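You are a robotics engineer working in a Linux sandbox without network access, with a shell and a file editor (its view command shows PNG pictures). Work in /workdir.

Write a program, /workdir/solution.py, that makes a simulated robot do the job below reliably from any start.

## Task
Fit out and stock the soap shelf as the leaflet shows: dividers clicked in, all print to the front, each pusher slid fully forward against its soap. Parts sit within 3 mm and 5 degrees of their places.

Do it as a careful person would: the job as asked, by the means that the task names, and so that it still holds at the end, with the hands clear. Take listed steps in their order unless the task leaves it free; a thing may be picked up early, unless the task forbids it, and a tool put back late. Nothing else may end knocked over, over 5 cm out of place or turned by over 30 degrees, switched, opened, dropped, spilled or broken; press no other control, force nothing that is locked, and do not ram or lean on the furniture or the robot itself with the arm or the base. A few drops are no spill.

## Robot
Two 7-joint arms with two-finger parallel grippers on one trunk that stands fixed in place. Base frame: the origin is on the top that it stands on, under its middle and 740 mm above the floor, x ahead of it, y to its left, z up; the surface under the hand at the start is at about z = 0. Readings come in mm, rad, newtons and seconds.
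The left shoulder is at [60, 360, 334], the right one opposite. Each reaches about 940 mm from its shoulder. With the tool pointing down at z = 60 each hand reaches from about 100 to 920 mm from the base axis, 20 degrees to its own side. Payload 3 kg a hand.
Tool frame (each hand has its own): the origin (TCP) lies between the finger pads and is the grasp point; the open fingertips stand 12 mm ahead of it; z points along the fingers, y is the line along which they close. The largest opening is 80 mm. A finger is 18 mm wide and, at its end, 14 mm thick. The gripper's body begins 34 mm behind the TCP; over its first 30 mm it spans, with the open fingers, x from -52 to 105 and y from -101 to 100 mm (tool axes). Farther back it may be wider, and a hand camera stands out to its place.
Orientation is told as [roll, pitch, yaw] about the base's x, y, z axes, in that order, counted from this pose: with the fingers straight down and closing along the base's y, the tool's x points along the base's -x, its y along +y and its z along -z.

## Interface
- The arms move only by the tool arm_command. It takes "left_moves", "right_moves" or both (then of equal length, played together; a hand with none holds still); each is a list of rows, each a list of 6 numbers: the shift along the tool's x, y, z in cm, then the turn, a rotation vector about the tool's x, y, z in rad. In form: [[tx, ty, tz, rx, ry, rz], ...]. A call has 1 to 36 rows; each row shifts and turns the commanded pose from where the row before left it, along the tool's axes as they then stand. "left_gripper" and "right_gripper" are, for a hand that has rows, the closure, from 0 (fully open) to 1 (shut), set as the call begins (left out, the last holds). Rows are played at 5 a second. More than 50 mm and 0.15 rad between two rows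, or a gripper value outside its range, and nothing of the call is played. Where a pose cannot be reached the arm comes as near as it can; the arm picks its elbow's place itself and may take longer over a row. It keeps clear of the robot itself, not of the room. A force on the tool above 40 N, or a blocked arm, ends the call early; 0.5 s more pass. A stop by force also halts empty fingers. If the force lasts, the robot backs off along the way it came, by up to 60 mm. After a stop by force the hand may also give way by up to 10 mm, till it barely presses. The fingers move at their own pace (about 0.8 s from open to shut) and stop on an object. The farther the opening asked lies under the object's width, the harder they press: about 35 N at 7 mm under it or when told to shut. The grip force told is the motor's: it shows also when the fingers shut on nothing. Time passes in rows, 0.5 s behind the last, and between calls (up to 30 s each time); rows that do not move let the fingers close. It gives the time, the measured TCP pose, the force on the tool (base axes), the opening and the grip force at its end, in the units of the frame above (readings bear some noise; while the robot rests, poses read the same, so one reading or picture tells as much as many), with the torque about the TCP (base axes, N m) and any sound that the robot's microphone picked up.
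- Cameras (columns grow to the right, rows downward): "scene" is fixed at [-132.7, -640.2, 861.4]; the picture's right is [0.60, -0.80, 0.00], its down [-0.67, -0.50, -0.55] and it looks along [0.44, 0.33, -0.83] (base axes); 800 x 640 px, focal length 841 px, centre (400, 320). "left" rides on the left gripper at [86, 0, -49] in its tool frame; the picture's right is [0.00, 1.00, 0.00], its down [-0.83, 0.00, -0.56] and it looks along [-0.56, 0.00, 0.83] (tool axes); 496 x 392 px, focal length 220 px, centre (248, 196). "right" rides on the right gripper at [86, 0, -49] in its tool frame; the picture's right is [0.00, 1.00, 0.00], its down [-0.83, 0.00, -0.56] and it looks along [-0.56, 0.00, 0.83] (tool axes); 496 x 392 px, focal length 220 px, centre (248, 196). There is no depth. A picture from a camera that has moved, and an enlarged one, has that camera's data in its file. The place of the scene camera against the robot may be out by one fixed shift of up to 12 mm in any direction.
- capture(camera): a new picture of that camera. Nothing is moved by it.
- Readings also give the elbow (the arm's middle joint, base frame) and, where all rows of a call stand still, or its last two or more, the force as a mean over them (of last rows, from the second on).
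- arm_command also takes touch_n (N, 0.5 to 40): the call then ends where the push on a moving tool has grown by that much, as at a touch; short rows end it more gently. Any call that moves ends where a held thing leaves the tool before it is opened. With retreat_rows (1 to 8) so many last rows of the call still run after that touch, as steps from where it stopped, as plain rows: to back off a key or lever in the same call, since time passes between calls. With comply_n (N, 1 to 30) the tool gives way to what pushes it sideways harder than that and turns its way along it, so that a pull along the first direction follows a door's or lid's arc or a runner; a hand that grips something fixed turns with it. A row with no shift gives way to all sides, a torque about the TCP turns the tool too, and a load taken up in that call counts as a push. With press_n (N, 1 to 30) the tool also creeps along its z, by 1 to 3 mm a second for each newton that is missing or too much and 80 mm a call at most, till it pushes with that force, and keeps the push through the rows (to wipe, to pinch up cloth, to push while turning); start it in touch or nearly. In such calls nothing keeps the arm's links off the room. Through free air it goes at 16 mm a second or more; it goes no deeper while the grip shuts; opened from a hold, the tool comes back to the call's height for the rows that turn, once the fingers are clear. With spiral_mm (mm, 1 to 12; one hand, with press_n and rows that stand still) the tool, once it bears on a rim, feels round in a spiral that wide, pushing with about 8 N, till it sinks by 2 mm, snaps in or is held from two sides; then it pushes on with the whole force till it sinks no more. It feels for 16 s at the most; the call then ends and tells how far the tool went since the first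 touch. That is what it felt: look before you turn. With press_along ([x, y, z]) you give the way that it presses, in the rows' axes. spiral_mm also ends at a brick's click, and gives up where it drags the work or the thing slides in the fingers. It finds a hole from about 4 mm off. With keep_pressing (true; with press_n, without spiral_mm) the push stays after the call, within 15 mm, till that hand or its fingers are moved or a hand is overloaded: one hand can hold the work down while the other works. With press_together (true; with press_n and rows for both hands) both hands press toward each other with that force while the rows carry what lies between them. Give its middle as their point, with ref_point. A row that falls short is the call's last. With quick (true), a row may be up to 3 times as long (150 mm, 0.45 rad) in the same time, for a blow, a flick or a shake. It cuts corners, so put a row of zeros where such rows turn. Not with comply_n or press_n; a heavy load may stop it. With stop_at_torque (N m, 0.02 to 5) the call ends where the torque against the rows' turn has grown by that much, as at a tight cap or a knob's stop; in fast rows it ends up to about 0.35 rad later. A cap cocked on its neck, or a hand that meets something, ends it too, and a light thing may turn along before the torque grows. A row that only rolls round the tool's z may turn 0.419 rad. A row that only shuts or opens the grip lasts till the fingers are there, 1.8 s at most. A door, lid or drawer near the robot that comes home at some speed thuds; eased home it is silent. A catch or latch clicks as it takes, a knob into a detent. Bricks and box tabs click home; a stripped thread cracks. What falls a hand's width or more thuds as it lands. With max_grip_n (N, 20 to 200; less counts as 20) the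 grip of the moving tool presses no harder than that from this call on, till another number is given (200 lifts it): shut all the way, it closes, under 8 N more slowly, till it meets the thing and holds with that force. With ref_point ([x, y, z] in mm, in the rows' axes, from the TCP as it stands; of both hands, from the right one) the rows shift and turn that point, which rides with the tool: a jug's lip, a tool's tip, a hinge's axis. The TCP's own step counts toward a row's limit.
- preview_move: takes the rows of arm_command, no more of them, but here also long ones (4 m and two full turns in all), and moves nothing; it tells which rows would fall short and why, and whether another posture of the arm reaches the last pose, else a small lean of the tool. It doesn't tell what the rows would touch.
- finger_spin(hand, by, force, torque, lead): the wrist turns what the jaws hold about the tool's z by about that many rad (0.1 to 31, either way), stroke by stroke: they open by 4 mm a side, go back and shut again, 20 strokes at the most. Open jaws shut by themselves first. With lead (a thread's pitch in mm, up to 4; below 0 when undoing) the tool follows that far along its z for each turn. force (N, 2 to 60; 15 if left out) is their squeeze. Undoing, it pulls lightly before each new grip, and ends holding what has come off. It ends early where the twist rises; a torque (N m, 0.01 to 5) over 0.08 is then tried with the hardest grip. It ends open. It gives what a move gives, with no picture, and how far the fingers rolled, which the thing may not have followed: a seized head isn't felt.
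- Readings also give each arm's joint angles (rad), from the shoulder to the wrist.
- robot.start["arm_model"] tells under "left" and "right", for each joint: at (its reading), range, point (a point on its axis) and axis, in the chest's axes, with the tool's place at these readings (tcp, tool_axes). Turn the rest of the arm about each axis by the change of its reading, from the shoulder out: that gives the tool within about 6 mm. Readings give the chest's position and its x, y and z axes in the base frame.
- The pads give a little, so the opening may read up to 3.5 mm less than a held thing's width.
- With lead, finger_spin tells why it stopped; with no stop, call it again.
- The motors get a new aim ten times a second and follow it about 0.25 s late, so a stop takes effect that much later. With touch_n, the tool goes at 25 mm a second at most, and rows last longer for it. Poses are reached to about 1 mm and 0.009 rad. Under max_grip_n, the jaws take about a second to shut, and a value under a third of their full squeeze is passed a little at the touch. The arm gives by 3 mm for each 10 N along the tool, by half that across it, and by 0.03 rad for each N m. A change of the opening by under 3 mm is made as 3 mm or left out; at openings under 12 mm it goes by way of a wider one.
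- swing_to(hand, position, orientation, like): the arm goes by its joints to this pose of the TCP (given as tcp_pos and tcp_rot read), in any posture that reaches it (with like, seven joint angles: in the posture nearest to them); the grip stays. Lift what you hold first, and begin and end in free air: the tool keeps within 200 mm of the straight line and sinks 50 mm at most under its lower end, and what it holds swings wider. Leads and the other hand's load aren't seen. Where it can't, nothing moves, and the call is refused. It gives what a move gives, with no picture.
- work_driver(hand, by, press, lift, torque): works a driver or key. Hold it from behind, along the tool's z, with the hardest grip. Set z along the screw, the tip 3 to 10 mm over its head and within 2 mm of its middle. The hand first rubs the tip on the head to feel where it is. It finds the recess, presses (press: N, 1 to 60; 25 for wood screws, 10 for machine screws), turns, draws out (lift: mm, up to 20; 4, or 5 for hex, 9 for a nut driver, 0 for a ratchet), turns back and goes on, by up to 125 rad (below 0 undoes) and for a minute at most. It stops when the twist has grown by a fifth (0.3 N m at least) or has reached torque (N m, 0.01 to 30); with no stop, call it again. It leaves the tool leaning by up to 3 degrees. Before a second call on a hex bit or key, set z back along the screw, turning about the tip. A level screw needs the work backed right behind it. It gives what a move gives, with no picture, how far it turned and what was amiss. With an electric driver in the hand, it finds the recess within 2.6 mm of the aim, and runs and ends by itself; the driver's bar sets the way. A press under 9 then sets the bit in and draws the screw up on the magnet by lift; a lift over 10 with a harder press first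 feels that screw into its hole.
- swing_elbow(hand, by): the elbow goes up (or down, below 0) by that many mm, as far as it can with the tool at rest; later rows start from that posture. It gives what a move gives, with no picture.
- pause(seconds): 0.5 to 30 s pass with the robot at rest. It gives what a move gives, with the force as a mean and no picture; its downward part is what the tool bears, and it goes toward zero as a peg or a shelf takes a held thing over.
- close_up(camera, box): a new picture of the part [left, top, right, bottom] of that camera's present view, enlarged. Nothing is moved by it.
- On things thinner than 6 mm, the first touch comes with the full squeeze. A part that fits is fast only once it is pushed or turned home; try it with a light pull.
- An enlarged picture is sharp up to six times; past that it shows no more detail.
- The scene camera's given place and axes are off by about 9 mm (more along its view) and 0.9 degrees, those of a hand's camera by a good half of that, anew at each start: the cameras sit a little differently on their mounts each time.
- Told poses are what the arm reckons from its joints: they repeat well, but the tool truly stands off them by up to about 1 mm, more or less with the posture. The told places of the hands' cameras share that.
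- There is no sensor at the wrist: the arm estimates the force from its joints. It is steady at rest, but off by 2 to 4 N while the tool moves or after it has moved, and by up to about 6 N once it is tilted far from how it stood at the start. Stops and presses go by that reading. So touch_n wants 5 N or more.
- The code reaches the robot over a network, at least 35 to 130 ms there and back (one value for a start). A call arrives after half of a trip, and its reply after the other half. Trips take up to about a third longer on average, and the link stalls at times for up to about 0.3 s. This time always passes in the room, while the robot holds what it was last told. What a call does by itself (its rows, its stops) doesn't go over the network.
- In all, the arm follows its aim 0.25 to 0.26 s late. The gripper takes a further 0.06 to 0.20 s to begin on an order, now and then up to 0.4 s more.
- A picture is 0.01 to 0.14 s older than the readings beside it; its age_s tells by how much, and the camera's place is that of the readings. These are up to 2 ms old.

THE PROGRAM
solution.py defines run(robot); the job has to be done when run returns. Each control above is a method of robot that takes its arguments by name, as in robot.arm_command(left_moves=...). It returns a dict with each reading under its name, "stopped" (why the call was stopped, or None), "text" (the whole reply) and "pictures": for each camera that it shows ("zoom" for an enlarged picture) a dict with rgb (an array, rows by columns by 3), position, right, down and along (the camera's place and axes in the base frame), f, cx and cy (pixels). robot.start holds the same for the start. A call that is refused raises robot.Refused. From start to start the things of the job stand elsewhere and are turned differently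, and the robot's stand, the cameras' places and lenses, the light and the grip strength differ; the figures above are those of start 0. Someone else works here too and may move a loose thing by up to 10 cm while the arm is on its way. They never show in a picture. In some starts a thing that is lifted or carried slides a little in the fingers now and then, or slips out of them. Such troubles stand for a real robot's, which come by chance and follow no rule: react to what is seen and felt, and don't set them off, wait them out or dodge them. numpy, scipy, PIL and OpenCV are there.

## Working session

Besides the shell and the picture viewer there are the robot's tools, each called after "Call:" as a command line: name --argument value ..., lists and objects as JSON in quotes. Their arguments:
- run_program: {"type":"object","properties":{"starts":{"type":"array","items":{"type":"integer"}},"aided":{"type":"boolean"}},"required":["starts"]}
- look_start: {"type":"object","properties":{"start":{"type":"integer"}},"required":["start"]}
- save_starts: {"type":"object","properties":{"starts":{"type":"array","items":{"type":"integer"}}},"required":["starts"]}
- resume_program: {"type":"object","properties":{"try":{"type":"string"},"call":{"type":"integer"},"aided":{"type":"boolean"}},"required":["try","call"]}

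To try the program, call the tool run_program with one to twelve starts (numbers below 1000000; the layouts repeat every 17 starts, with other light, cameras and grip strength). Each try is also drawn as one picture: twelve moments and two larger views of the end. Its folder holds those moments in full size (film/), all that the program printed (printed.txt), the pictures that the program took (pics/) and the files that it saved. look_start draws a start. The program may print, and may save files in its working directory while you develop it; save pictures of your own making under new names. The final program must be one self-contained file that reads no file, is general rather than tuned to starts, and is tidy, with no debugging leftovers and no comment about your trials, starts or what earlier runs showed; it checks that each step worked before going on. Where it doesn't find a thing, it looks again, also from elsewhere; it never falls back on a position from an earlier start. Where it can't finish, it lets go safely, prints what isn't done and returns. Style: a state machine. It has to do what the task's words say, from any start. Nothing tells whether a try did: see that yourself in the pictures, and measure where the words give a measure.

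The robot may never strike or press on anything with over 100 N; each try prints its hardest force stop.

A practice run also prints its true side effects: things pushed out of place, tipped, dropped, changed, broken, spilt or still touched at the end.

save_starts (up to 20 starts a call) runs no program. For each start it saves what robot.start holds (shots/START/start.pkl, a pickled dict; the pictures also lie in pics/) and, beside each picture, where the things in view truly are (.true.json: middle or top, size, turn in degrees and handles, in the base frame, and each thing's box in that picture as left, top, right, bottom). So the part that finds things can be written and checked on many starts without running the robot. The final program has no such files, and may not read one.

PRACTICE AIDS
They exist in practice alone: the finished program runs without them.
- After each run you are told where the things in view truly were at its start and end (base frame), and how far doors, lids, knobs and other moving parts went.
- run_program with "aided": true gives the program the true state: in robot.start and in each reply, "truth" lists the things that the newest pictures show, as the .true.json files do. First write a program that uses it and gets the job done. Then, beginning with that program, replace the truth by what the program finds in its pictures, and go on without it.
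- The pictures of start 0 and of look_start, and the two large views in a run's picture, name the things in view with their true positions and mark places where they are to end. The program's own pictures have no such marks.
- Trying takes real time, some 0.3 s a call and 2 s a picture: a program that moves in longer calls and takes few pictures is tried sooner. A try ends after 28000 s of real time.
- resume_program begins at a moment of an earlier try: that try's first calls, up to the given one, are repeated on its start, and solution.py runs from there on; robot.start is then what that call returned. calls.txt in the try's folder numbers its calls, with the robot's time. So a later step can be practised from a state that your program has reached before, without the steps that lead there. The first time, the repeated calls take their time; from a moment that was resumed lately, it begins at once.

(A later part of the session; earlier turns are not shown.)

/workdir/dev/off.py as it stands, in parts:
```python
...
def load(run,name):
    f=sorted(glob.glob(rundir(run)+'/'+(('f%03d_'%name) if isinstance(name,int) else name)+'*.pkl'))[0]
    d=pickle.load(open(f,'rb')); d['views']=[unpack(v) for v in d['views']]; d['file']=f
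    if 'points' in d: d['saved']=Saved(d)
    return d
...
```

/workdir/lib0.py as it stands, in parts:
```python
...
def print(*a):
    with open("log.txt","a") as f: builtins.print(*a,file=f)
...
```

```bash
cd /workdir && cat src/70_job.py src/90_run.py dev/hooks.py
```

```text
# ------------------------------------------------------------------- the leaflet and the grips

class Place:
    """Where the leaflet wants a part: its seat in the shelf, and the height at which it enters."""

    def __init__(self, name, shape, x, y, z, rim, flavour=None):
        self.name, self.shape, self.flavour = name, shape, flavour
        self.seat, self.rim, self.part = frame(x, y, z), rim, None


def leaflet_steps():
    """The places in the leaflet's order. Within one list the order is free."""
    def boxes(x, which):
        return [Place(f'{which} {f} soap', BOX, x, y, RUNNER_Z, 64, f) for f, y in LANE_Y.items()]

    def tickets(*flavours):
        return [Place(f'{f} ticket', TICKET, TICKET_X, LANE_Y[f], SEAT_Z, STRIP_Z, f)
                for f in flavours]

    return [[Place('divider', DIVIDER, 0, y, SEAT_Z, RAIL_Z) for y in DIVIDER_Y],
            [Place('front stop', STOP, STOP_X, y, SEAT_Z, RAIL_Z) for y in LANE_Y.values()],
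            boxes(LANE_FRONT + 20, 'first'), boxes(LANE_FRONT + 76, 'second'),
            [Place(f'{f} pusher', PUSHER, LANE_FRONT + 64, y, RUNNER_Z, None, f)
             for f, y in LANE_Y.items()],
            tickets('rose', 'ocean'), tickets('lemon'),
            [Place('sign', SIGN, SIGN_X, 0, SEAT_Z, RAIL_Z)]]


class Grip:
    """One way of holding a part: the tool's pose in the part's frame, and the openings it needs."""

    def __init__(self, shape, yaw, overlap, lean, aside):
        self.yaw, self.overlap, self.lean, self.aside, self.cost = yaw, overlap, lean, aside, 0.0
        top = frame(z=shape.height - overlap, yaw=np.radians(yaw)) @ frame(x=aside)
        self.tool = top @ frame(pitch=np.radians(lean)) @ frame(z=12) @ FINGERS_DOWN
        self.width = 3 if shape is DIVIDER else round(abs(self.tool[:3, 1]) @ (shape.high - shape.low))
        self.wide = self.width + (14 if self.width < 10 else 16)
        self.loose = self.width + (9 if self.width < 10 else 7)
        self.force = 20 if shape is TICKET else 200
        self.label = tuple(float(v) if v % 1 else int(v) for v in (yaw, overlap, lean, aside))  # dev


@functools.cache
def grips(shape):
    """All the ways in which a part may be held, the best liked first."""
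    yaws, overlaps, leans, asides = {
        DIVIDER: ((0, 180), (21, 15, 10), (12, 24), (25, 45)),
        STOP: ((90, -90), (21, 15, 10), (12, 24, 36), (10,)),
        BOX: ((90, -90, 0, 180), (24, 17), (12, 24, 36), (12,)),
        TICKET: ((0, 180), (13, 9, 4.5), (4, 10, 17, 24), ()),
        SIGN: ((90, -90), (24,), (12, 24), (16, 35))}[shape]
    leans, asides = ((0, *values, *np.negative(values)) for values in (leans, asides))
    every = [Grip(shape, *choice) for choice in itertools.product(yaws, overlaps, leans, asides)]
    for grip in every:
        grip.cost = ((overlaps[0] - grip.overlap) / 8 + abs(grip.lean) / 18 + abs(grip.aside) / 12
                     + 2 * (grip.width > 55))
    return sorted((grip for grip in every if grip.width < 55 or not grip.aside),
                  key=lambda grip: grip.cost)


SEARCH = ((0, 0), (0, 1.6), (0, -1.6), (1.6, 0), (-1.6, 0), (0, 3.4), (0, -3.4), (3.4, 0), (-3.4, 0))
Plan = collections.namedtuple('Plan', 'cost arm part place grip short lifts')


def play_of(shape, shift, tilt, held=False):
    """The spread of a fit for a part that stands in its slot or is held."""
    return (shift, shift, shift if held else 1, tilt, tilt, tilt)


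def centred(seat, grip):
    """A part's seat in the hand after the fingers have squared it up between them."""
    ideal = inverse(grip.tool)
    off = step_of(seat @ grip.tool) * (1, 0, 1, 0, 1, 0)
    return nudge(off) @ ideal


def hand_room(pose, width, things, heights=(0,)):
    """The gap between the things and a hand that stands at these heights above a pose."""
    hand, lifts = hand_shape(width), np.outer(heights, Z)[:, None]
    reach = np.linalg.norm(apply(pose, hand.corners)[:, :2] - pose[:2, 3], axis=1).max() + 15
    blocks = blocks_of(things)
    close = Solids(blocks).gaps(pose[:3, 3] + 50 * Z) < reach + 30
    if not close.any():
        return np.inf
    solids = Solids([block for block, near in zip(blocks, close) if near])
    edges = np.concatenate([apply(t.pose, t.shape.hull) for t in things])
    edges = edges[(np.linalg.norm(edges[:, :2] - pose[:2, 3], axis=1) < reach)]
    return min(solids.distance(apply(pose, hand.hull) + lifts).min(),
               Solids(hand.placed(pose)).distance(edges - lifts).min(initial=np.inf))


def viewpoint(target, distance, yaw, lean):
    """The tool pose from which the camera has a point in the clear part of its view."""
    pose = frame(yaw=yaw, pitch=np.radians(lean)) @ FINGERS_DOWN
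    pose[:3, 3] = target - pose[:3, :3] @ ((86, 0, -49) + distance * np.array([-0.34, 0, 0.94]))
    return pose


# ----------------------------------------------------------------------------------- the job

class Job:
    """The state machine. Each state is a method that returns the next state."""

    def __init__(self, robot):
        self.arms = left, right = Arm(robot, 'left'), Arm(robot, 'right')
        left.other, right.other = right, left
        self.scene, self.steps = Scene(), leaflet_steps()
        self.unknown = [Thing('unseen', Shape([(0, 440, -700, 700, 0, 165),
                                               (440, 740, -700, 700, 0, 275)], spacing=500), frame())]
        self.views = []
        self.wanted, self.plan, self.busy, self.barred = [], None, None, set()

    def run(self, state=None):
        state = state or self.survey
        while state:
            DEV.state(self, state)  # dev
            state = state()

    # ---- moving about

    def obstacles(self, *without):
        return self.scene.things(*without) + self.unknown

    def go(self, arm, path):
        """Bring the tool to the end of a path, in a posture from which rows can follow it back."""
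        things = self.obstacles()
        postures, costs = Space(arm, things, arm.balls()).postures(path)
        costs = costs + 0.4 * np.linalg.norm(postures - arm.q, axis=1)
        return any(arm.travel(things, postures[k], path[-1]) for k in np.argsort(costs)[:12:4])

    def park(self, arm, *busy_at):
        rest = arm.rest_for(*busy_at)
        if abs(arm.q - rest).max() > 0.2:
            if not arm.travel(self.obstacles(), rest, arm.chain.tool_pose(rest)):
                raise Trouble(f'the {arm.side} arm finds no way to its rest')

    def visit(self, arm, poses):
        """Go to the first of these poses that the arm reaches with ease."""
        space = Space(arm, self.obstacles(), arm.balls())
        for pose in poses:
            postures, costs = space.postures([pose])
            if (costs < 2.5).any() and self.go(arm, [pose]):
                return True
        return False

    # ---- finding the things

    def survey(self):
        for arm in self.arms:
            arm.glide(raised(arm.pose, 400 - arm.pose[2, 3]))
        for arm in sorted(self.arms, key=lambda a: -a.outward * a.pose[1, 3]):
            self.park(arm)
        for arm in self.arms:
            for y in (390, 100):
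                if self.go(arm, [frame(430, y * arm.outward, 480, pitch=0.6) @ FINGERS_DOWN]):
                    if y == 100:
                        arm.look().learn_table()
                    self.views += arm.look_widely()
            self.park(arm)
        ground = Ground(0, 720, -720, 720, 3.0)
        for thing in (self.scene.shelf, self.scene.leaflet):
            if not self.scene.find(thing, self.views, ground):
                raise Trouble(f'the {thing.name} is not to be seen')
        self.unknown = [Thing('unseen', Shape([(0, 740, -700, 700, 0, 165)], spacing=500), frame())]
        return self.calibrate

    def calibrate(self):
        """Learn how each camera sits on its hand, from views of the shelf all round."""
        shelf = self.scene.shelf
        middle = apply(shelf.pose, (-15, 0, RAIL_Z))
        for arm in self.arms:
            views = []
            for yaw, lean, distance in ((0, 0, 250), (1.5, 0, 250), (2.8, 0, 250), (0, 25, 380),
                                        (-1.5, 0, 250), (-2.8, 0, 250)):
                poses = [viewpoint(middle, distance + more, yaw * less, lean)
                         for less in (1, 0.85) for more in (0, 50)]
                if self.visit(arm, poses):
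                    views.append(arm.look(apply(shelf.pose, SHELF.corners * (1.15, 1.15, 1))))
            spread = np.array([28, 28, 28, 0.03, 0.03, 0.04])
            for share, least in ((1, 0.6), (0.3, 0.7), (0.1, 0.8), (0.1, 0.8)):
                fits = [Fit([view], SHELF, shelf.pose, spread * share, blocks_of(self.scene.pushers))
                        for view in views]
                DEV.log('  supports', [round(float(f.support), 2) for f in fits])  # dev
                marks = [mark for fit in fits if fit.support > least for mark in fit.marks]
                if len(marks) < 3:
                    raise Trouble(f'the {arm.side} camera got too few views of the shelf')
                shelf.seat, rest = calibrate(arm.camera, shelf.pose, marks)
            for fit in fits: DEV.fit('calibrate', fit)  # dev
            DEV.log('calibrated', arm.side, step_of(inverse(arm.camera.drawn) @ arm.camera.mount) * (1, 1, 1, 1e3, 1e3, 1e3), step_of(shelf.pose), rest)  # dev
            self.park(arm)
        return self.take_stock

    def take_stock(self):
        scene, ground = self.scene, Ground(0, 720, -720, 720, 3.0)
        for view in self.views:
            view.cache.pop('open', None)
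        for thing in (scene.leaflet, scene.stand, scene.rack, scene.holder, *scene.boxes):
            if not scene.find(thing, self.views, ground):
                raise Trouble(f'the {thing.name} is not to be seen')
        scene.name_tickets(self.views)
        self.unknown = []
        DEV.scene(self)  # dev
        return self.next_step

    # ---- choosing what to do

    def next_step(self):
        for step in self.steps:
            self.wanted = [place for place in step if place.part is None]
            if self.wanted:
                return self.push if self.wanted[0].shape is PUSHER else self.choose
        return self.inspect

    def choose(self):
        """Settle on a part, its place, the arm and the grip."""
        plans, kinds = [], {place.flavour: place for place in reversed(self.wanted)}
        for place, part in itertools.product(kinds.values(), self.scene.parts):
            if ((part.shape, part.flavour) == (place.shape, place.flavour)
                    and part.host is not self.scene.shelf):
                plans += self.plans(part, place)
                if any(plan.cost < 3.5 for plan in plans):
                    break
        if not plans: DEV.log('SKIP', self.wanted[0].name); self.wanted[0].part = 1; return self.next_step  # dev
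        if not plans:
            raise Trouble(f'no grip serves for the {self.wanted[0].name}')
        self.plan = min(plans, key=lambda plan: plan.cost)
        DEV.log('  plan', self.plan.part.name, self.plan.part.pose[:2, 3].round(), self.plan.place.name, self.plan.arm.side, self.plan.grip.label, 'cost %.1f' % self.plan.cost, self.plan.short, self.plan.lifts)  # dev
        return self.approach

    def plans(self, part, place):
        """The good ways of taking a part to a place."""
        things, goal = self.obstacles(part), self.scene.shelf.pose @ place.seat
        rims = part.host.shape.height if part.host else 0, place.rim
        found, best, tried = [], np.inf, {}
        for grip in grips(part.shape):
            if grip.cost + 1 > best:
                break
            take, give = part.pose @ grip.tool, goal @ grip.tool
            arms = [arm for arm in self.arms
                    if grip.cost + tried.get((arm, grip.yaw, grip.lean), 0) < best + 0.5
                    and (arm, part, grip.yaw, grip.lean) not in self.barred]
            room = hand_room(take, grip.wide, things, (0, 25, 50, 75)) if arms else 0
            shorts = np.arange(0, 6.6, 0.5) if part.shape is TICKET else (0,)
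            short = next((s for s in shorts if room > 2
                          and hand_room(give, grip.loose, things, (s, 30, 60)) > 1), None)
            if short is None:
                continue
            cost = grip.cost + short / 3 + 4 * ramp(room, 9, 2)
            for arm in arms if cost + 1 < best else ():
                space = Space(arm, things, arm.balls(grip.wide, part.shape, inverse(grip.tool)),
                              arm.other.rest_for(part.pose, goal))
                effort, lifts = 0.4 * (arm is not self.busy), []
                for tool, foot, rim in zip((take, give), (part.pose, goal), rims):
                    if np.isfinite(effort):
                        more, height = space.lift(tool, foot[2, 3], rim)
                        effort, lifts = effort + more, lifts + [height]
                tried[arm, grip.yaw, grip.lean] = effort
                if cost + effort < best:
                    best = cost + effort
                    found.append(Plan(best, arm, part, place, grip, short, lifts))
        return found

    # ---- taking a part

    def approach(self):
        """Go above the part and see exactly where it stands."""
        arm, part, grip = self.plan.arm, self.plan.part, self.plan.grip
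        self.busy = arm
        self.park(arm.other, part.pose, self.scene.shelf.pose @ self.plan.place.seat)
        arm.jaws(grip.wide)
        if not self.go(arm, rise(part.pose @ grip.tool, self.plan.lifts[0])):
            self.barred.add((arm, part, grip.yaw, grip.lean))
            return self.choose
        before = part.pose
        self.locate(arm, part)
        if apart(before, part.pose)[0] > 12 or apart(before, part.pose)[1] > 0.2:
            return self.choose
        return self.grasp

    def locate(self, arm, part):
        scene, host = self.scene, part.host
        if host is not None:
            view = arm.look(apply(host.pose, host.shape.corners))
            fit = Fit([view], Group(scene.contents(host)), host.pose, (10, 10, 1, 0, 0, 0.06),
                      scene.near(host.pose, host) + blocks_of([host]))
            DEV.fit(host.name, fit)  # dev
            host.seat = frame(*fit.pose[:2, 3], 0, yaw_of(fit.pose))
        else:
            view = arm.look(apply(part.pose, BOX.corners * (2, 1.6, 1)))
            fit = Fit([view], BOX, part.pose, (10, 10, 1, 0, 0, 0.2), scene.near(part.pose, part))
            DEV.fit(part.name, fit)  # dev
            pose, plain = scene.facing(part, [view], fit.pose)
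            part.put(pose, None)

    def grasp(self):
        arm, part, grip = self.plan.arm, self.plan.part, self.plan.grip
        arm.glide(raised(part.pose @ grip.tool, grip.overlap + 14))
        view = arm.look(apply(part.pose, part.shape.corners))
        fit = Fit([view], part.shape, part.pose, play_of(part.shape, 3, 0.04),
                  self.scene.near(part.pose, part))
        DEV.fit('stored ' + part.name, fit)  # dev
        stood = frame(*fit.pose[:3, 3], yaw_of(fit.pose))
        take = stood @ grip.tool
        arm.glide(raised(take, grip.overlap + 5))
        if arm.glide(take, 5, touch_n=7):
            raise Trouble(f'the fingers met something beside the {part.name}')
        DEV.look('open ' + part.name, self, arm, part, stood)  # dev
        arm.jaws(0, grip.force)
        DEV.log('   closed', arm.width, arm.force, (arm.pose[:3, 3] - take[:3, 3]).round(1))  # dev
        if abs(arm.width - grip.width) > 2.5:
            raise Trouble(f'the fingers did not close on the {part.name}')
        part.put(stood, arm)
        part.seat = centred(part.seat, grip)
        arm.load = part
        DEV.look('shut ' + part.name, self, arm, part, part.pose)  # dev
        arm.glide(raised(arm.pose, 30), 8)
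        arm.glide(raised(take, self.plan.lifts[0]), 20)
        self.check_load(arm, arm.look(apply(part.pose, part.shape.corners * 1.2 - (0, 0, 8))), True)
        return self.carry

    def check_load(self, arm, view, adopt=False):
        part = arm.load
        closing = abs(part.seat[1, :3])
        fits = [Fit([view], part.shape, part.pose, np.r_[0.7 + shift * (1 - closing), 0.015 + tilt * closing],
                    self.scene.near(part.pose), pivot=inverse(part.seat)[:3, 3])
                for shift, tilt in ((1.5, 0), (12, 0.3))]
        DEV.fit('held ' + part.name, fits[0])  # dev
        if fits[1].support > fits[0].support + 0.05 or fits[0].support < 0.6: DEV.fit('wide ' + part.name, fits[1])  # dev
        if abs(arm.width - self.plan.grip.width) > 2.5:
            raise Trouble(f'the {part.name} has left the fingers')
        if adopt and part.shape in (BOX, STOP, TICKET) and fits[0].support > 0.7:
            part.put(fits[0].pose, arm)

    # ---- putting it into the shelf

    def carry(self):
        arm, place = self.plan.arm, self.plan.place
        give = self.scene.shelf.pose @ place.seat @ inverse(arm.load.seat)
        if not self.go(arm, rise(give, self.plan.lifts[1])):
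            raise Trouble(f'there is no way to the place of the {place.name}')
        return self.insert

    def sight_shelf(self, arm, views, spread):
        """The shelf's pose as these pictures have it."""
        scene = self.scene
        hiding = scene.near(scene.shelf.pose, scene.shelf) + blocks_of(
            scene.pushers + scene.contents(scene.shelf) + ([arm.load] if arm.load else []))
        fit = Fit(views, SHELF, scene.shelf.pose, spread, hiding)
        DEV.fit('shelf', fit)  # dev
        if fit.support > 0.6:
            scene.shelf.seat = frame(*fit.pose[:2, 3], 0, yaw_of(fit.pose))
        return fit.pose

    def insert(self):
        arm, part, place = self.plan.arm, self.plan.part, self.plan.place
        shelf = self.sight_shelf(arm, [arm.look(apply(self.scene.shelf.pose, SHELF.corners))],
                                 (8, 8, 2, 0.005, 0.005, 0.03))
        depth = place.rim - place.seat[2, 3]

        def tool_at(height):
            return shelf @ place.seat @ frame(z=height) @ inverse(part.seat)

        arm.glide(tool_at(depth + 10), 15)
        views = [arm.look(), arm.look(apply(part.pose, part.shape.corners * 1.2 - (0, 0, 8)))]
        shelf = self.sight_shelf(arm, views, (2, 2, 2, 0.005, 0.005, 0.01))
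        self.check_load(arm, views[1])
        shelf = shelf @ DEV.offset(self)  # dev

        def height():
            return (inverse(shelf @ place.seat) @ part.pose)[2, 3]

        def sink(by, pace, **options):
            return arm.glide(raised(arm.pose, -by), pace, **options)

        enough = max(self.plan.short + 1, depth - 5)
        for dx, dy in SEARCH:
            for above in (5, 3, 1.5):
                arm.glide(shelf @ frame(dx, dy) @ inverse(shelf) @ tool_at(depth + above), 3)
            sink(height() - (self.plan.short or -3), 4 if part.shape is BOX else 2, touch_n=7)
            DEV.log('   touched', part.name, (dx, dy), (inverse(shelf @ place.seat) @ part.pose)[:3, 3], depth)  # dev
            if height() > enough and part.shape is not BOX:
                sink(7, 1, touch_n=20 if part.shape is DIVIDER else 13, comply_n=1)
                DEV.log('   complied', (inverse(shelf @ place.seat) @ part.pose)[:3, 3])  # dev
            if height() < enough:
                break
            arm.glide(raised(arm.pose, 8), 4)
        else:
            raise Trouble(f'the {part.name} did not go in')
        if part.shape is DIVIDER:
            sink(height() + 14, 1.5, touch_n=27)
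        elif height() > self.plan.short + 1:
            sink(height() - (self.plan.short or -3), 2, touch_n=10)
        DEV.log('   seated', (inverse(shelf @ place.seat) @ part.pose)[:3, 3], DEV.text[:40])  # dev
        return self.release

    def release(self):
        arm, part, place = self.plan.arm, self.plan.part, self.plan.place
        arm.jaws(self.plan.grip.loose)
        part.seat, part.host, arm.load, place.part = place.seat, self.scene.shelf, None, part
        start = arm.pose
        arm.glide(raised(start, 30), 10)
        arm.glide(raised(start, self.plan.lifts[1] - 10))
        view = arm.look(apply(part.pose, part.shape.corners))
        self.sight_shelf(arm, [view], (3, 3, 2, 0.005, 0.005, 0.01))
        fit = Fit([view], part.shape, part.pose, (3, 3, 6, 0.04, 0.04, 0.04), self.scene.near(part.pose, part))
        DEV.fit('placed ' + part.name, fit)  # dev
        return self.next_step

    # ---- the pushers

    def push(self):
        """Slide a pusher forward with the shut fingers until its soap stands at the front."""
        scene, place = self.scene, self.wanted[0]
        pusher = next(p for p in scene.pushers if p.flavour == place.flavour)
        options = []
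        for arm, yaw in itertools.product(self.arms, (0, np.pi)):
            hold = frame(PUSHER.high[0] + 9, 0, 77 - RUNNER_Z, yaw) @ FINGERS_DOWN
            start, end = pusher.pose @ frame(5) @ hold, scene.shelf.pose @ place.seat @ hold
            path = [between(end, start, share) for share in (0, 0.33, 0.66)] + rise(start, 65)
            costs = Space(arm, self.obstacles(), arm.balls(0), arm.other.rest_for(start, end)).postures(path)[1]
            options.append((costs.min(initial=np.inf) + 0.4 * (arm is not self.busy), arm, hold, path))
        _, arm, hold, path = min(options, key=lambda option: option[0])
        self.busy = arm
        self.park(arm.other, path[0], path[-1])
        arm.jaws(0)
        if not self.go(arm, path):
            raise Trouble(f'there is no way to the {pusher.name}')
        shelf = self.sight_shelf(arm, [arm.look()], (8, 8, 2, 0.005, 0.005, 0.03))
        start = shelf @ pusher.seat @ frame(5) @ hold
        arm.glide(raised(start, 20))
        arm.glide(start, 5, touch_n=7)
        end = shelf @ place.seat @ frame(-3) @ hold
        for _ in range(6):
            stopped = arm.glide(between(arm.pose, end, 1), 4, touch_n=6)
            DEV.log('   pushed', (inverse(shelf @ place.seat @ hold) @ arm.pose)[:3, 3], arm.force)  # dev
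            if not stopped or apart(arm.pose, end)[0] < 6:
                break
        arm.glide(shelf @ frame(4) @ inverse(shelf) @ arm.pose)
        arm.glide(raised(arm.pose, 70))
        pusher.seat, place.part = place.seat, pusher
        for box in scene.contents(scene.shelf):
            if box.shape is BOX and box.flavour == place.flavour:
                box.seat = frame(LANE_FRONT + (16 if box.seat[0, 3] < -30 else 48), *box.seat[1:3, 3])
        view = arm.look()
        self.sight_shelf(arm, [view], (8, 8, 2, 0.005, 0.005, 0.03))
        fit = Fit([view], PUSHER, pusher.pose, (12, 1, 1, 0, 0, 0), scene.near(pusher.pose, pusher))
        DEV.fit('pusher', fit)  # dev
        return self.next_step

    def inspect(self):
        for arm in self.arms:
            self.park(arm)
        return None


def run(robot):
    DEV.start(robot)  # dev
    Job(robot).run()


import pickle as _pk, time as _time, os as _os
from PIL import Image as _Image, ImageDraw as _Draw
np.set_printoptions(precision=2, suppress=True, linewidth=200)
class _Dev:
    n = 0; t = 0.0; truth = None; live = False; calls = 0; opts = {}; quiet = False
    def start(s, robot):
        s.live = True; s.t0 = _time.time(); s.robot = robot
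        s.truth = robot.start.get('truth')
        _pk.dump(robot.start, open('start.pkl', 'wb'))
    def log(s, *a):
        if not s.live:
            if not s.quiet: print(*a)
            return
        with open('log.txt', 'a') as f: print(*a, file=f)
    def reply(s, arm, r):
        s.t = r['time_s']; s.calls += 1
        keep = [l for l in r['text'].split('\n') if not l.startswith(('left_', 'right_', 'time_s', 'chest', 'left joints', 'right joints')) and l.strip()]
        s.text = ' | '.join(keep)
    def glide(s, arm, target, stopped, options):
        e = arm.pose[:3, 3] - target[:3, 3]; r = Rotation.from_matrix(arm.pose[:3, :3] @ target[:3, :3].T).as_rotvec() * 1e3
        s.log('    glide', arm.side[0], target[:3, 3].round(1), 'err', e.round(1), r.round(), 'F', arm.force.round(), 'w', arm.width, options or '', s.text.replace('the force on the tool changed by as much as was asked', 'TOUCH').split('; the commanded')[0][:200])
    def swing(s, arm, q, pose, stopped):
        dq = abs(arm.q - q).max()
        if dq > 0.05 or stopped or len(s.text) > 150: s.log('    swing', arm.side[0], pose[:3, 3].round(), q, 'dq %.2f' % dq, stopped or '', s.text[:250])
    def state(s, job, state):
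        s.log('== %s  call %d t=%.0f real=%.0f' % (state.__name__, s.count, s.t, _time.time() - getattr(s, 't0', 0)))
        if s.live and state.__name__ not in ('survey', 'calibrate', 'take_stock'): _snapshot(job, state)
    def found(s, thing, pose):
        s.log('  found', thing.name, None if pose is None else (pose[:3, 3].round(1), round(float(np.degrees(yaw_of(pose))), 1)))
    def pack(s, v):
        return dict(rgb=v.rgb, tool=v.tool, f=v.f, centre=v.centre, hands=v.hands, mount=v.camera.mount, table=v.camera.table)
    def fit(s, name, fit, save=True):
        s.n += 1
        s.log('   fit %03d' % s.n, name, 'sup %.2f n %d' % (fit.support, fit.visible), 'd', fit.change[:3], (fit.change[3:] * 1e3).round(1))
        if s.live and save:
            shape = [k for k, v in globals().items() if v is fit.shape]
            _pk.dump(dict(views=[s.pack(v) for v in fit.views], shape=shape[0] if shape else None, guess=fit.guess, pose=fit.pose, spread=fit.spread, blocks=fit.blocks, pivot=fit.pivot,
                          points=fit.shape.points, ways=fit.shape.ways, own=fit.shape.placed(np.eye(4))), open('f%03d_%s.pkl' % (s.n, name.replace(' ', '_')), 'wb'))
    def offset(s, job): return np.eye(4)
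    def look(s, name, job, arm, part, pose):
        if s.opts.get('looks'):
            s.fit(name, Fit([arm.look(apply(pose, part.shape.corners))], part.shape, pose, (2, 2, 1, .02, .02, .02), job.scene.near(pose, part), pivot=(inverse(pose) @ arm.pose)[:3, 3]))
    def views(s, name, views):
        if s.live: _pk.dump(dict(views=[s.pack(v) for v in views]), open('v_%s.pkl' % name, 'wb'))
    def scene(s, job):
        s.views('survey', job.views)
        if s.live: _pk.dump([(t.name, t.pose) for t in job.scene.things()], open('scene.pkl', 'wb'))
DEV = _Dev()

class _Counting:
    def __init__(s, robot): s._r = robot; s.start = robot.start; s.Refused = robot.Refused
    def __getattr__(s, name):
        f = getattr(s._r, name)
        def call(*a, **k):
            DEV.count += 1
            r = f(*a, **k)
            if 'truth' in r and r['truth']: DEV.truth = r['truth']
            return r
        return call
DEV.count = 0
def _named():
    return {id(v): k for k, v in globals().items() if isinstance(v, (type, Shape)) and not k.startswith('_') and getattr(v, '__module__', '').split('.')[0] not in ('scipy', 'builtins')}
def _snapshot(job, state):
    names = _named()
    class P(_pk.Pickler):
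        def persistent_id(s, o):
            if isinstance(o, _Counting): return 'ROBOT'
            if isinstance(o, View): return 'NONE'
            return names.get(id(o))
    with open('s%04d_%s.pkl' % (DEV.count, state.__name__), 'wb') as f: P(f).dump((job, state.__name__, DEV.count, DEV.n))
def _restore(path, robot):
    class U(_pk.Unpickler):
        def persistent_load(s, k): return robot if k == 'ROBOT' else None if k == 'NONE' else globals()[k]
    job, name, DEV.count, DEV.n = U(open(path, 'rb')).load()
    return job, name
def run(robot):
    DEV.start(robot); robot = _Counting(robot)
    if 'resume' in DEV.opts:
        job, name = _restore(DEV.opts['resume'], robot)
        for k, v in DEV.opts.get('set', {}).items(): setattr(job, k, v)
        if 'script' in DEV.opts: return DEV.opts['script'](job)
        job.run(getattr(job, DEV.opts.get('state', name)))
    else:
        Job(robot).run()
```

```bash
cd /workdir; cat dev/t9.py dev/fake.py dev/off.py dev/snap.py dev/brief.sh dev/x5.py; ls runs; python3 -c "
import json;d=json.load(open('v/layouts.json'));print(type(d), list(d)[:3] if isinstance(d,dict) else len(d)); print(str(d if not isinstance(d,dict) else d[list(d)[0]])[:1500])"
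```

```text
from fake import *
DEV.quiet=True
def setup(lay):
    job=Job(Fake(lay)); sc=job.scene; T=LAY[str(lay)]['things']
    P=lambda t: frame(*t['centre'][:2],0,np.radians(t['yaw']+90))
    c=np.array([(350,-150),(350,-50),(350,-150),(350,-150),(300,-200),(350,150),(300,-200),(350,-150),(350,-50),(350,150),(350,50),(350,-50),(350,-150),(350,50),(350,50),(350,0),(350,150)][lay])
    sc.shelf.seat=frame(*c)
    L=[(562,-123,1.7),(544,-42,.7),(500,-202,5),(526,-276,0),(502,-177,-2.6),(506,39,0),(465,-329,-1.5),(515,-306,1.7),(548,-47,-1),(506,92,-3),(558,61,-1.5),(528,-116,0),(517,-227,-10),(492,-97,-3),(545,-41,-.6),(507,-89,-5),(544,58,2.3)][lay]
    sc.leaflet.seat=frame(L[0],L[1],0,np.radians(L[2]))@LEAFLET_SEAT
    sc.stand.seat=P([t for t in T if 'sign' in t['name']][0])
    d=max([t for t in T if t['name']=='divider'],key=lambda t:t['centre'][1]); sc.rack.seat=P(d)@frame(y=-54)
    sc.holder.seat=P([t for t in T if t['name']=='ocean soap ticket'][0])@frame(100)
    for f in FLAVOURS:
        for b,t in zip([b for b in sc.boxes if b.flavour==f],[t for t in T if t['name']==f+' soap box']): b.seat=P(t)
    for p,f in zip([p for p in sc.parts if p.shape is TICKET],('ocean','rose','lemon')): p.flavour=f; p.name=f+' ticket'
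    for a in job.arms: a.glide(raised(a.pose,400-a.pose[2,3]))
    for arm in sorted(job.arms, key=lambda a: -a.outward * a.pose[1, 3]): job.park(arm)
    job.unknown=[]
    return job
if __name__=='__main__':
  for lay in map(int,sys.argv[1:]):
    job=setup(lay); sc=job.scene; t0=time.time(); out=[]
    while True:
        st=job.next_step()
        if st==job.inspect: break
        if st==job.push:
            for pl in job.wanted:
                p=next(p for p in sc.pushers if p.flavour==pl.flavour); p.seat=pl.seat; pl.part=p
            for b in sc.boxes: b.seat=frame(LANE_FRONT + (16 if b.seat[0, 3] < -30 else 48), *b.seat[1:3, 3])
            continue
        try: job.choose()
        except Trouble as e:
            out.append('FAIL %s'%e); pl=job.wanted[0]; p=next(p for p in sc.parts if (p.shape,p.flavour)==(pl.shape,pl.flavour) and p.host is not sc.shelf); out.append(str(p.pose[:2,3])); p.seat,p.host,pl.part=pl.seat,sc.shelf,p; continue
        P=job.plan; arm,part,grip=P.arm,P.part,P.grip; job.busy=arm; job.park(arm.other,part.pose,sc.shelf.pose@P.place.seat); arm.jaws(grip.wide); h0=arm.robot.hops
        ok1=job.go(arm,rise(part.pose@grip.tool,P.lifts[0])); q1=arm.q
        part.seat,part.host,arm.load=inverse(grip.tool),arm,part
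        ok2=job.go(arm,rise(sc.shelf.pose@P.place.seat@grip.tool,P.lifts[1]))
        part.seat,part.host,arm.load,P.place.part=P.place.seat,sc.shelf,None,part
        if P.cost>7 or not(ok1 and ok2): out.append('%s:%s%s %.1f s%.1f%s%s'%(part.name.replace(' ','')[:7],arm.side[0],grip.label,P.cost,P.short,'' if ok1 and ok2 else ' NOWAY%d%d'%(ok1,ok2),' low%s'%np.int_(P.lifts).tolist() if min(P.lifts)<105 else ''))
    print(lay,'%.0fs hops %d'%(time.time()-t0,arm.robot.hops),' | '.join(out),flush=True)
from off import *
class Fake:
    class Refused(Exception): pass
    def __init__(s,lay):
        s.start=pickle.load(open(f'/workdir/shots/{lay}/start.pkl','rb'))
        s.ch={h:Chain(s.start,h) for h in('left','right')}; s.q={h:np.array(s.start[h+'_joint angles']) for h in s.ch}; s.w={h:80. for h in s.ch}; s.hops=0; s.dist=0
    def reply(s):
        r={'text':'','stopped':None,'time_s':0}
        for h in s.ch:
            T=s.ch[h].tool_pose(s.q[h]); r[h+'_joint angles']=s.q[h]; r[h+'_gripper_width']=s.w[h]; r[h+'_ft_force']=[0,0,0]
            r[h+'_tcp_pos']=T[:3,3]; r[h+'_tcp_rot']=Rotation.from_matrix((T@FINGERS_DOWN)[:3,:3]).as_euler('xyz')
        return r
    def swing_to(s,hand,position,orientation,like):
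        s.hops+=1; s.dist+=np.linalg.norm(s.q[hand]-like); s.q[hand]=np.array(like); return s.reply()
    def arm_command(s,**k):
        for h in s.ch:
            if h+'_gripper' in k: s.w[h]=80*(1-k[h+'_gripper'])
            T=s.ch[h].tool_pose(s.q[h])
            for r in k.get(h+'_moves',[]):
                T=T@nudge(np.array(r)*(10,10,10,1,1,1)); s.q[h]=s.ch[h].follow(s.q[h][None],T)[0][0]
        return s.reply()
import pickle,time,json,glob,os,sys
for _f in sorted(glob.glob('/workdir/src/*.py'))+['/workdir/dev/hooks.py']: exec(compile(open(_f).read(),_f,'exec'))
from PIL import Image, ImageDraw
from mont import mont
LAY=json.load(open('/workdir/v/layouts.json'))
def unpack(d):
    c=Camera.__new__(Camera); c.mount=d['mount']; c.table=d['table']; c.drawn=frame(86.0, 0.0, -49.0, pitch=-0.5975) @ frame(yaw=np.pi / 2)
    v=View.__new__(View); v.camera=c; v.rgb=d['rgb']; v.hands=d['hands']; v.tool=d['tool']; v.f=d['f']; v.centre=d['centre']; v.size=np.array(v.rgb.shape[1::-1]); v.cache={}
    return v
class Saved:
    def __init__(s,d): s.points,s.ways,s.own=d['points'],d['ways'],d['own']
    def placed(s,p): return [(p@a,b) for a,b in s.own]
def rundir(r):
    if os.path.isdir('/workdir/runs/'+r): return '/workdir/runs/'+r
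    return sorted(glob.glob('/workdir/runs/%s*'%r))[-1] if not os.path.isdir(r) else r
def load(run,name):
    f=sorted(glob.glob(rundir(run)+'/'+(('f%03d_'%name) if isinstance(name,int) else name)+'*.pkl'))[0]
    d=pickle.load(open(f,'rb')); d['views']=[unpack(v) for v in d['views']]; d['file']=f
    if 'points' in d: d['saved']=Saved(d)
    return d
def gray(a,s=1): return Image.fromarray(np.uint8(np.clip(a*255*s,0,255))).convert('RGB')
def draw(v,items,up=2,blocks=(),label='',every=1):
    a=v.rgb.astype(float); a=255*np.clip(a/np.percentile(a,99.5),0,1)**0.7
    im=Image.fromarray(a.astype(np.uint8)).resize((a.shape[1]*up,a.shape[0]*up),Image.BICUBIC); d=ImageDraw.Draw(im)
    B=list(blocks)+[x for s,p in items for x in s.placed(p)]
    for k,(s,p) in enumerate(items):
        px,ok=v.sees(apply(p,s.points[::every]),B)
        for u in (px[ok]+.5)*up-.5: d.rectangle([u[0]-.6,u[1]-.6,u[0]+.6,u[1]+.6],fill=[(255,0,0),(0,255,255),(255,0,255)][k%3])
    d.text((4,4),label,fill=(255,255,0))
    return im
from fake import *
def snap(run,name):
    f=sorted(glob.glob(rundir(run)+'/s*%s*.pkl'%name))[-1]; lay=int(rundir(run).split('start')[-1])%17
    r=Fake(lay); job,st=_restore(f,r) if '_restore' in globals() else sys.modules['off']._restore(f,r)
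    r.ch={a.side:a.chain for a in job.arms}
    for a in job.arms: r.q[a.side]=a.q.copy(); r.w[a.side]=a.width
    return job
#!/bin/bash
# brief.sh run pattern
for d in /workdir/runs/$1*; do echo "#### $d"; grep -E "${2:-plan|touched|complied|seated|wide|refused|pushed|pusher|reach}" $d/log.txt | sed -e 's/np.float64//g' -e 's/stopped in row.*//' -e 's/\([0-9]\)\.[0-9]\{6,\}/\1/g' | cut -c1-${3:-130}; done
def take(job, part):
    place = next(p for s in job.steps for p in s if (p.shape, p.flavour) == (part.shape, part.flavour))
    plans = job.plans(part, place)
    if not plans: return None
    job.plan = min(plans, key=lambda p: p.cost)
    if job.approach() != job.grasp: return None
    job.grasp()
    return job.plan.arm
def ring(job, arm, at, name, size=150):
    views = []
    for yaw, lean in ((0, 0), (1.6, -10), (3.0, -10), (-1.6, -10), (0, -25)):
        poses = [viewpoint(at, 300 + more, yaw + d, lean) for d in (0, .4, -.4) for more in (0, 60)]
        if job.visit(arm, poses):
            views.append(arm.look(at + np.array(list(itertools.product((-size, size), (-size, size), (0, 60))))))
    DEV.views(name, views)
    _pk.dump(dict(at=at, truth=DEV.truth, things=[(t.name, t.flavour, t.pose, t.shape.blocks) for t in job.scene.things()]), open('k_%s.pkl' % name, 'wb'))
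def drop_test(job):
    rng = np.random.default_rng(DEV.opts['seed']); sc = job.scene; n = 0
    order = [p for p in sc.parts if p.host is not sc.shelf]; order = [order[k] for k in rng.permutation(len(order))]
    for part in order[:DEV.opts.get('count', 99)]:
        try:
            arm = take(job, part)
            if arm is None: DEV.log('NOT TAKEN', part.name); continue
            goal = sc.shelf.pose @ job.plan.place.seat; share = rng.choice([0, rng.uniform(.2, .8), rng.uniform(.2, .8), 1])
            if share:
                pose = between(part.pose, raised(goal, 125 - goal[2, 3]), share) @ frame(pitch=rng.normal(0, .06), roll=rng.normal(0, .06)) @ inverse(part.seat)
                job.go(arm, [raised(pose, 10)])
            at = part.pose[:3, 3] * (1, 1, 0)
            arm.jaws(min(80, arm.width + 25)); DEV.log('DROPPED', n, part.name, at, share, DEV.text)
            part.seat = part.host = arm.load = None
            arm.glide(raised(arm.pose, 80)); job.unknown = [Thing('unseen', Shape([(-150, 150, -150, 150, 0, 130)], spacing=500), frame(*at))]
            ring(job, arm, at, '%02d_%s' % (n, part.name.replace(' ', '_'))); n += 1; job.unknown = []
        except Trouble as why:
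            DEV.log('TROUBLE', why); arm = job.plan.arm; arm.jaws(70); arm.glide(raised(arm.pose, 80))
            part.seat = part.host = arm.load = None
002_start1
003_start13
004_start13
005_start13
006_start17
006_start18
006_start19
006_start20
006_start21
006_start22
006_start23
006_start24
006_start25
007_start26
007_start27
007_start28
007_start29
007_start30
007_start31
007_start32
007_start33
008_start13
009_start13
010_start3
011_start0
011_start8
012_start8
013_start13
014_start13
015_start13
016_start13
017_start13
018_start13
019_start13
019_start15
020_start15
021_start0
021_start12
021_start16
021_start17
021_start2
021_start22
021_start3
021_start5
022_start2
023_start2
<class 'dict'> ['0', '1', '2']
{'shelf': [351.8929748535156, -149.96791076660156], 'things': [{'name': 'front stop', 'centre': [377.0, -555.0, 27.0], 'size': [44.0, 3.0, 46.0], 'yaw': -102.0, 'tilt': 0, 'foot_top_z': [4.0, 50.0]}, {'name': 'rose soap ticket', 'centre': [299.0, -538.0, 21.0], 'size': [52.0, 3.0, 33.0], 'yaw': -102.0, 'tilt': 0, 'foot_top_z': [4.0, 37.0]}, {'name': 'rose soap box', 'centre': [108.0, 199.0, 44.0], 'size': [58.0, 32.0, 88.0], 'yaw': -106.0, 'tilt': 0, 'foot_top_z': [0.0, 88.0]}, {'name': 'rose soap box', 'centre': [516.0, -218.0, 44.0], 'size': [58.0, 32.0, 88.0], 'yaw': -89.0, 'tilt': 0, 'foot_top_z': [0.0, 88.0]}, {'name': 'front stop', 'centre': [416.0, -564.0, 27.0], 'size': [44.0, 3.0, 46.0], 'yaw': -102.0, 'tilt': 0, 'foot_top_z': [4.0, 50.0]}, {'name': 'lemon soap ticket', 'centre': [338.0, -547.0, 21.0], 'size': [52.0, 3.0, 33.0], 'yaw': -102.0, 'tilt': 0, 'foot_top_z': [4.0, 37.0]}, {'name': 'lemon soap box', 'centre': [490.0, 290.0, 44.0], 'size': [58.0, 32.0, 88.0], 'yaw': -176.0, 'tilt': 0, 'foot_top_z': [0.0, 88.0]}, {'name': 'lemon soap box', 'centre':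 [328.0, 23.0, 44.0], 'size': [58.0, 32.0, 88.0], 'yaw': 43.0, 'tilt': 0, 'foot_top_z': [0.0, 88.0]}, {'name': 'front stop', 'centre': [456.0, -573.0, 27.0], 'size': [44.0, 3.0, 46.0], 'yaw': -102.0, 'tilt': 0, 'foot_top_z': [4.0, 50.0]}, {'name': 'ocean soap ticket', 'centre': [260.0, -530.0, 21.0], 'size': [52.0, 3.0, 33.0], 'yaw': -102.0, 'tilt': 0, 'foot_top_z': [4.0, 37.0]}, {'name': 'ocean soap box', 'centre':
```

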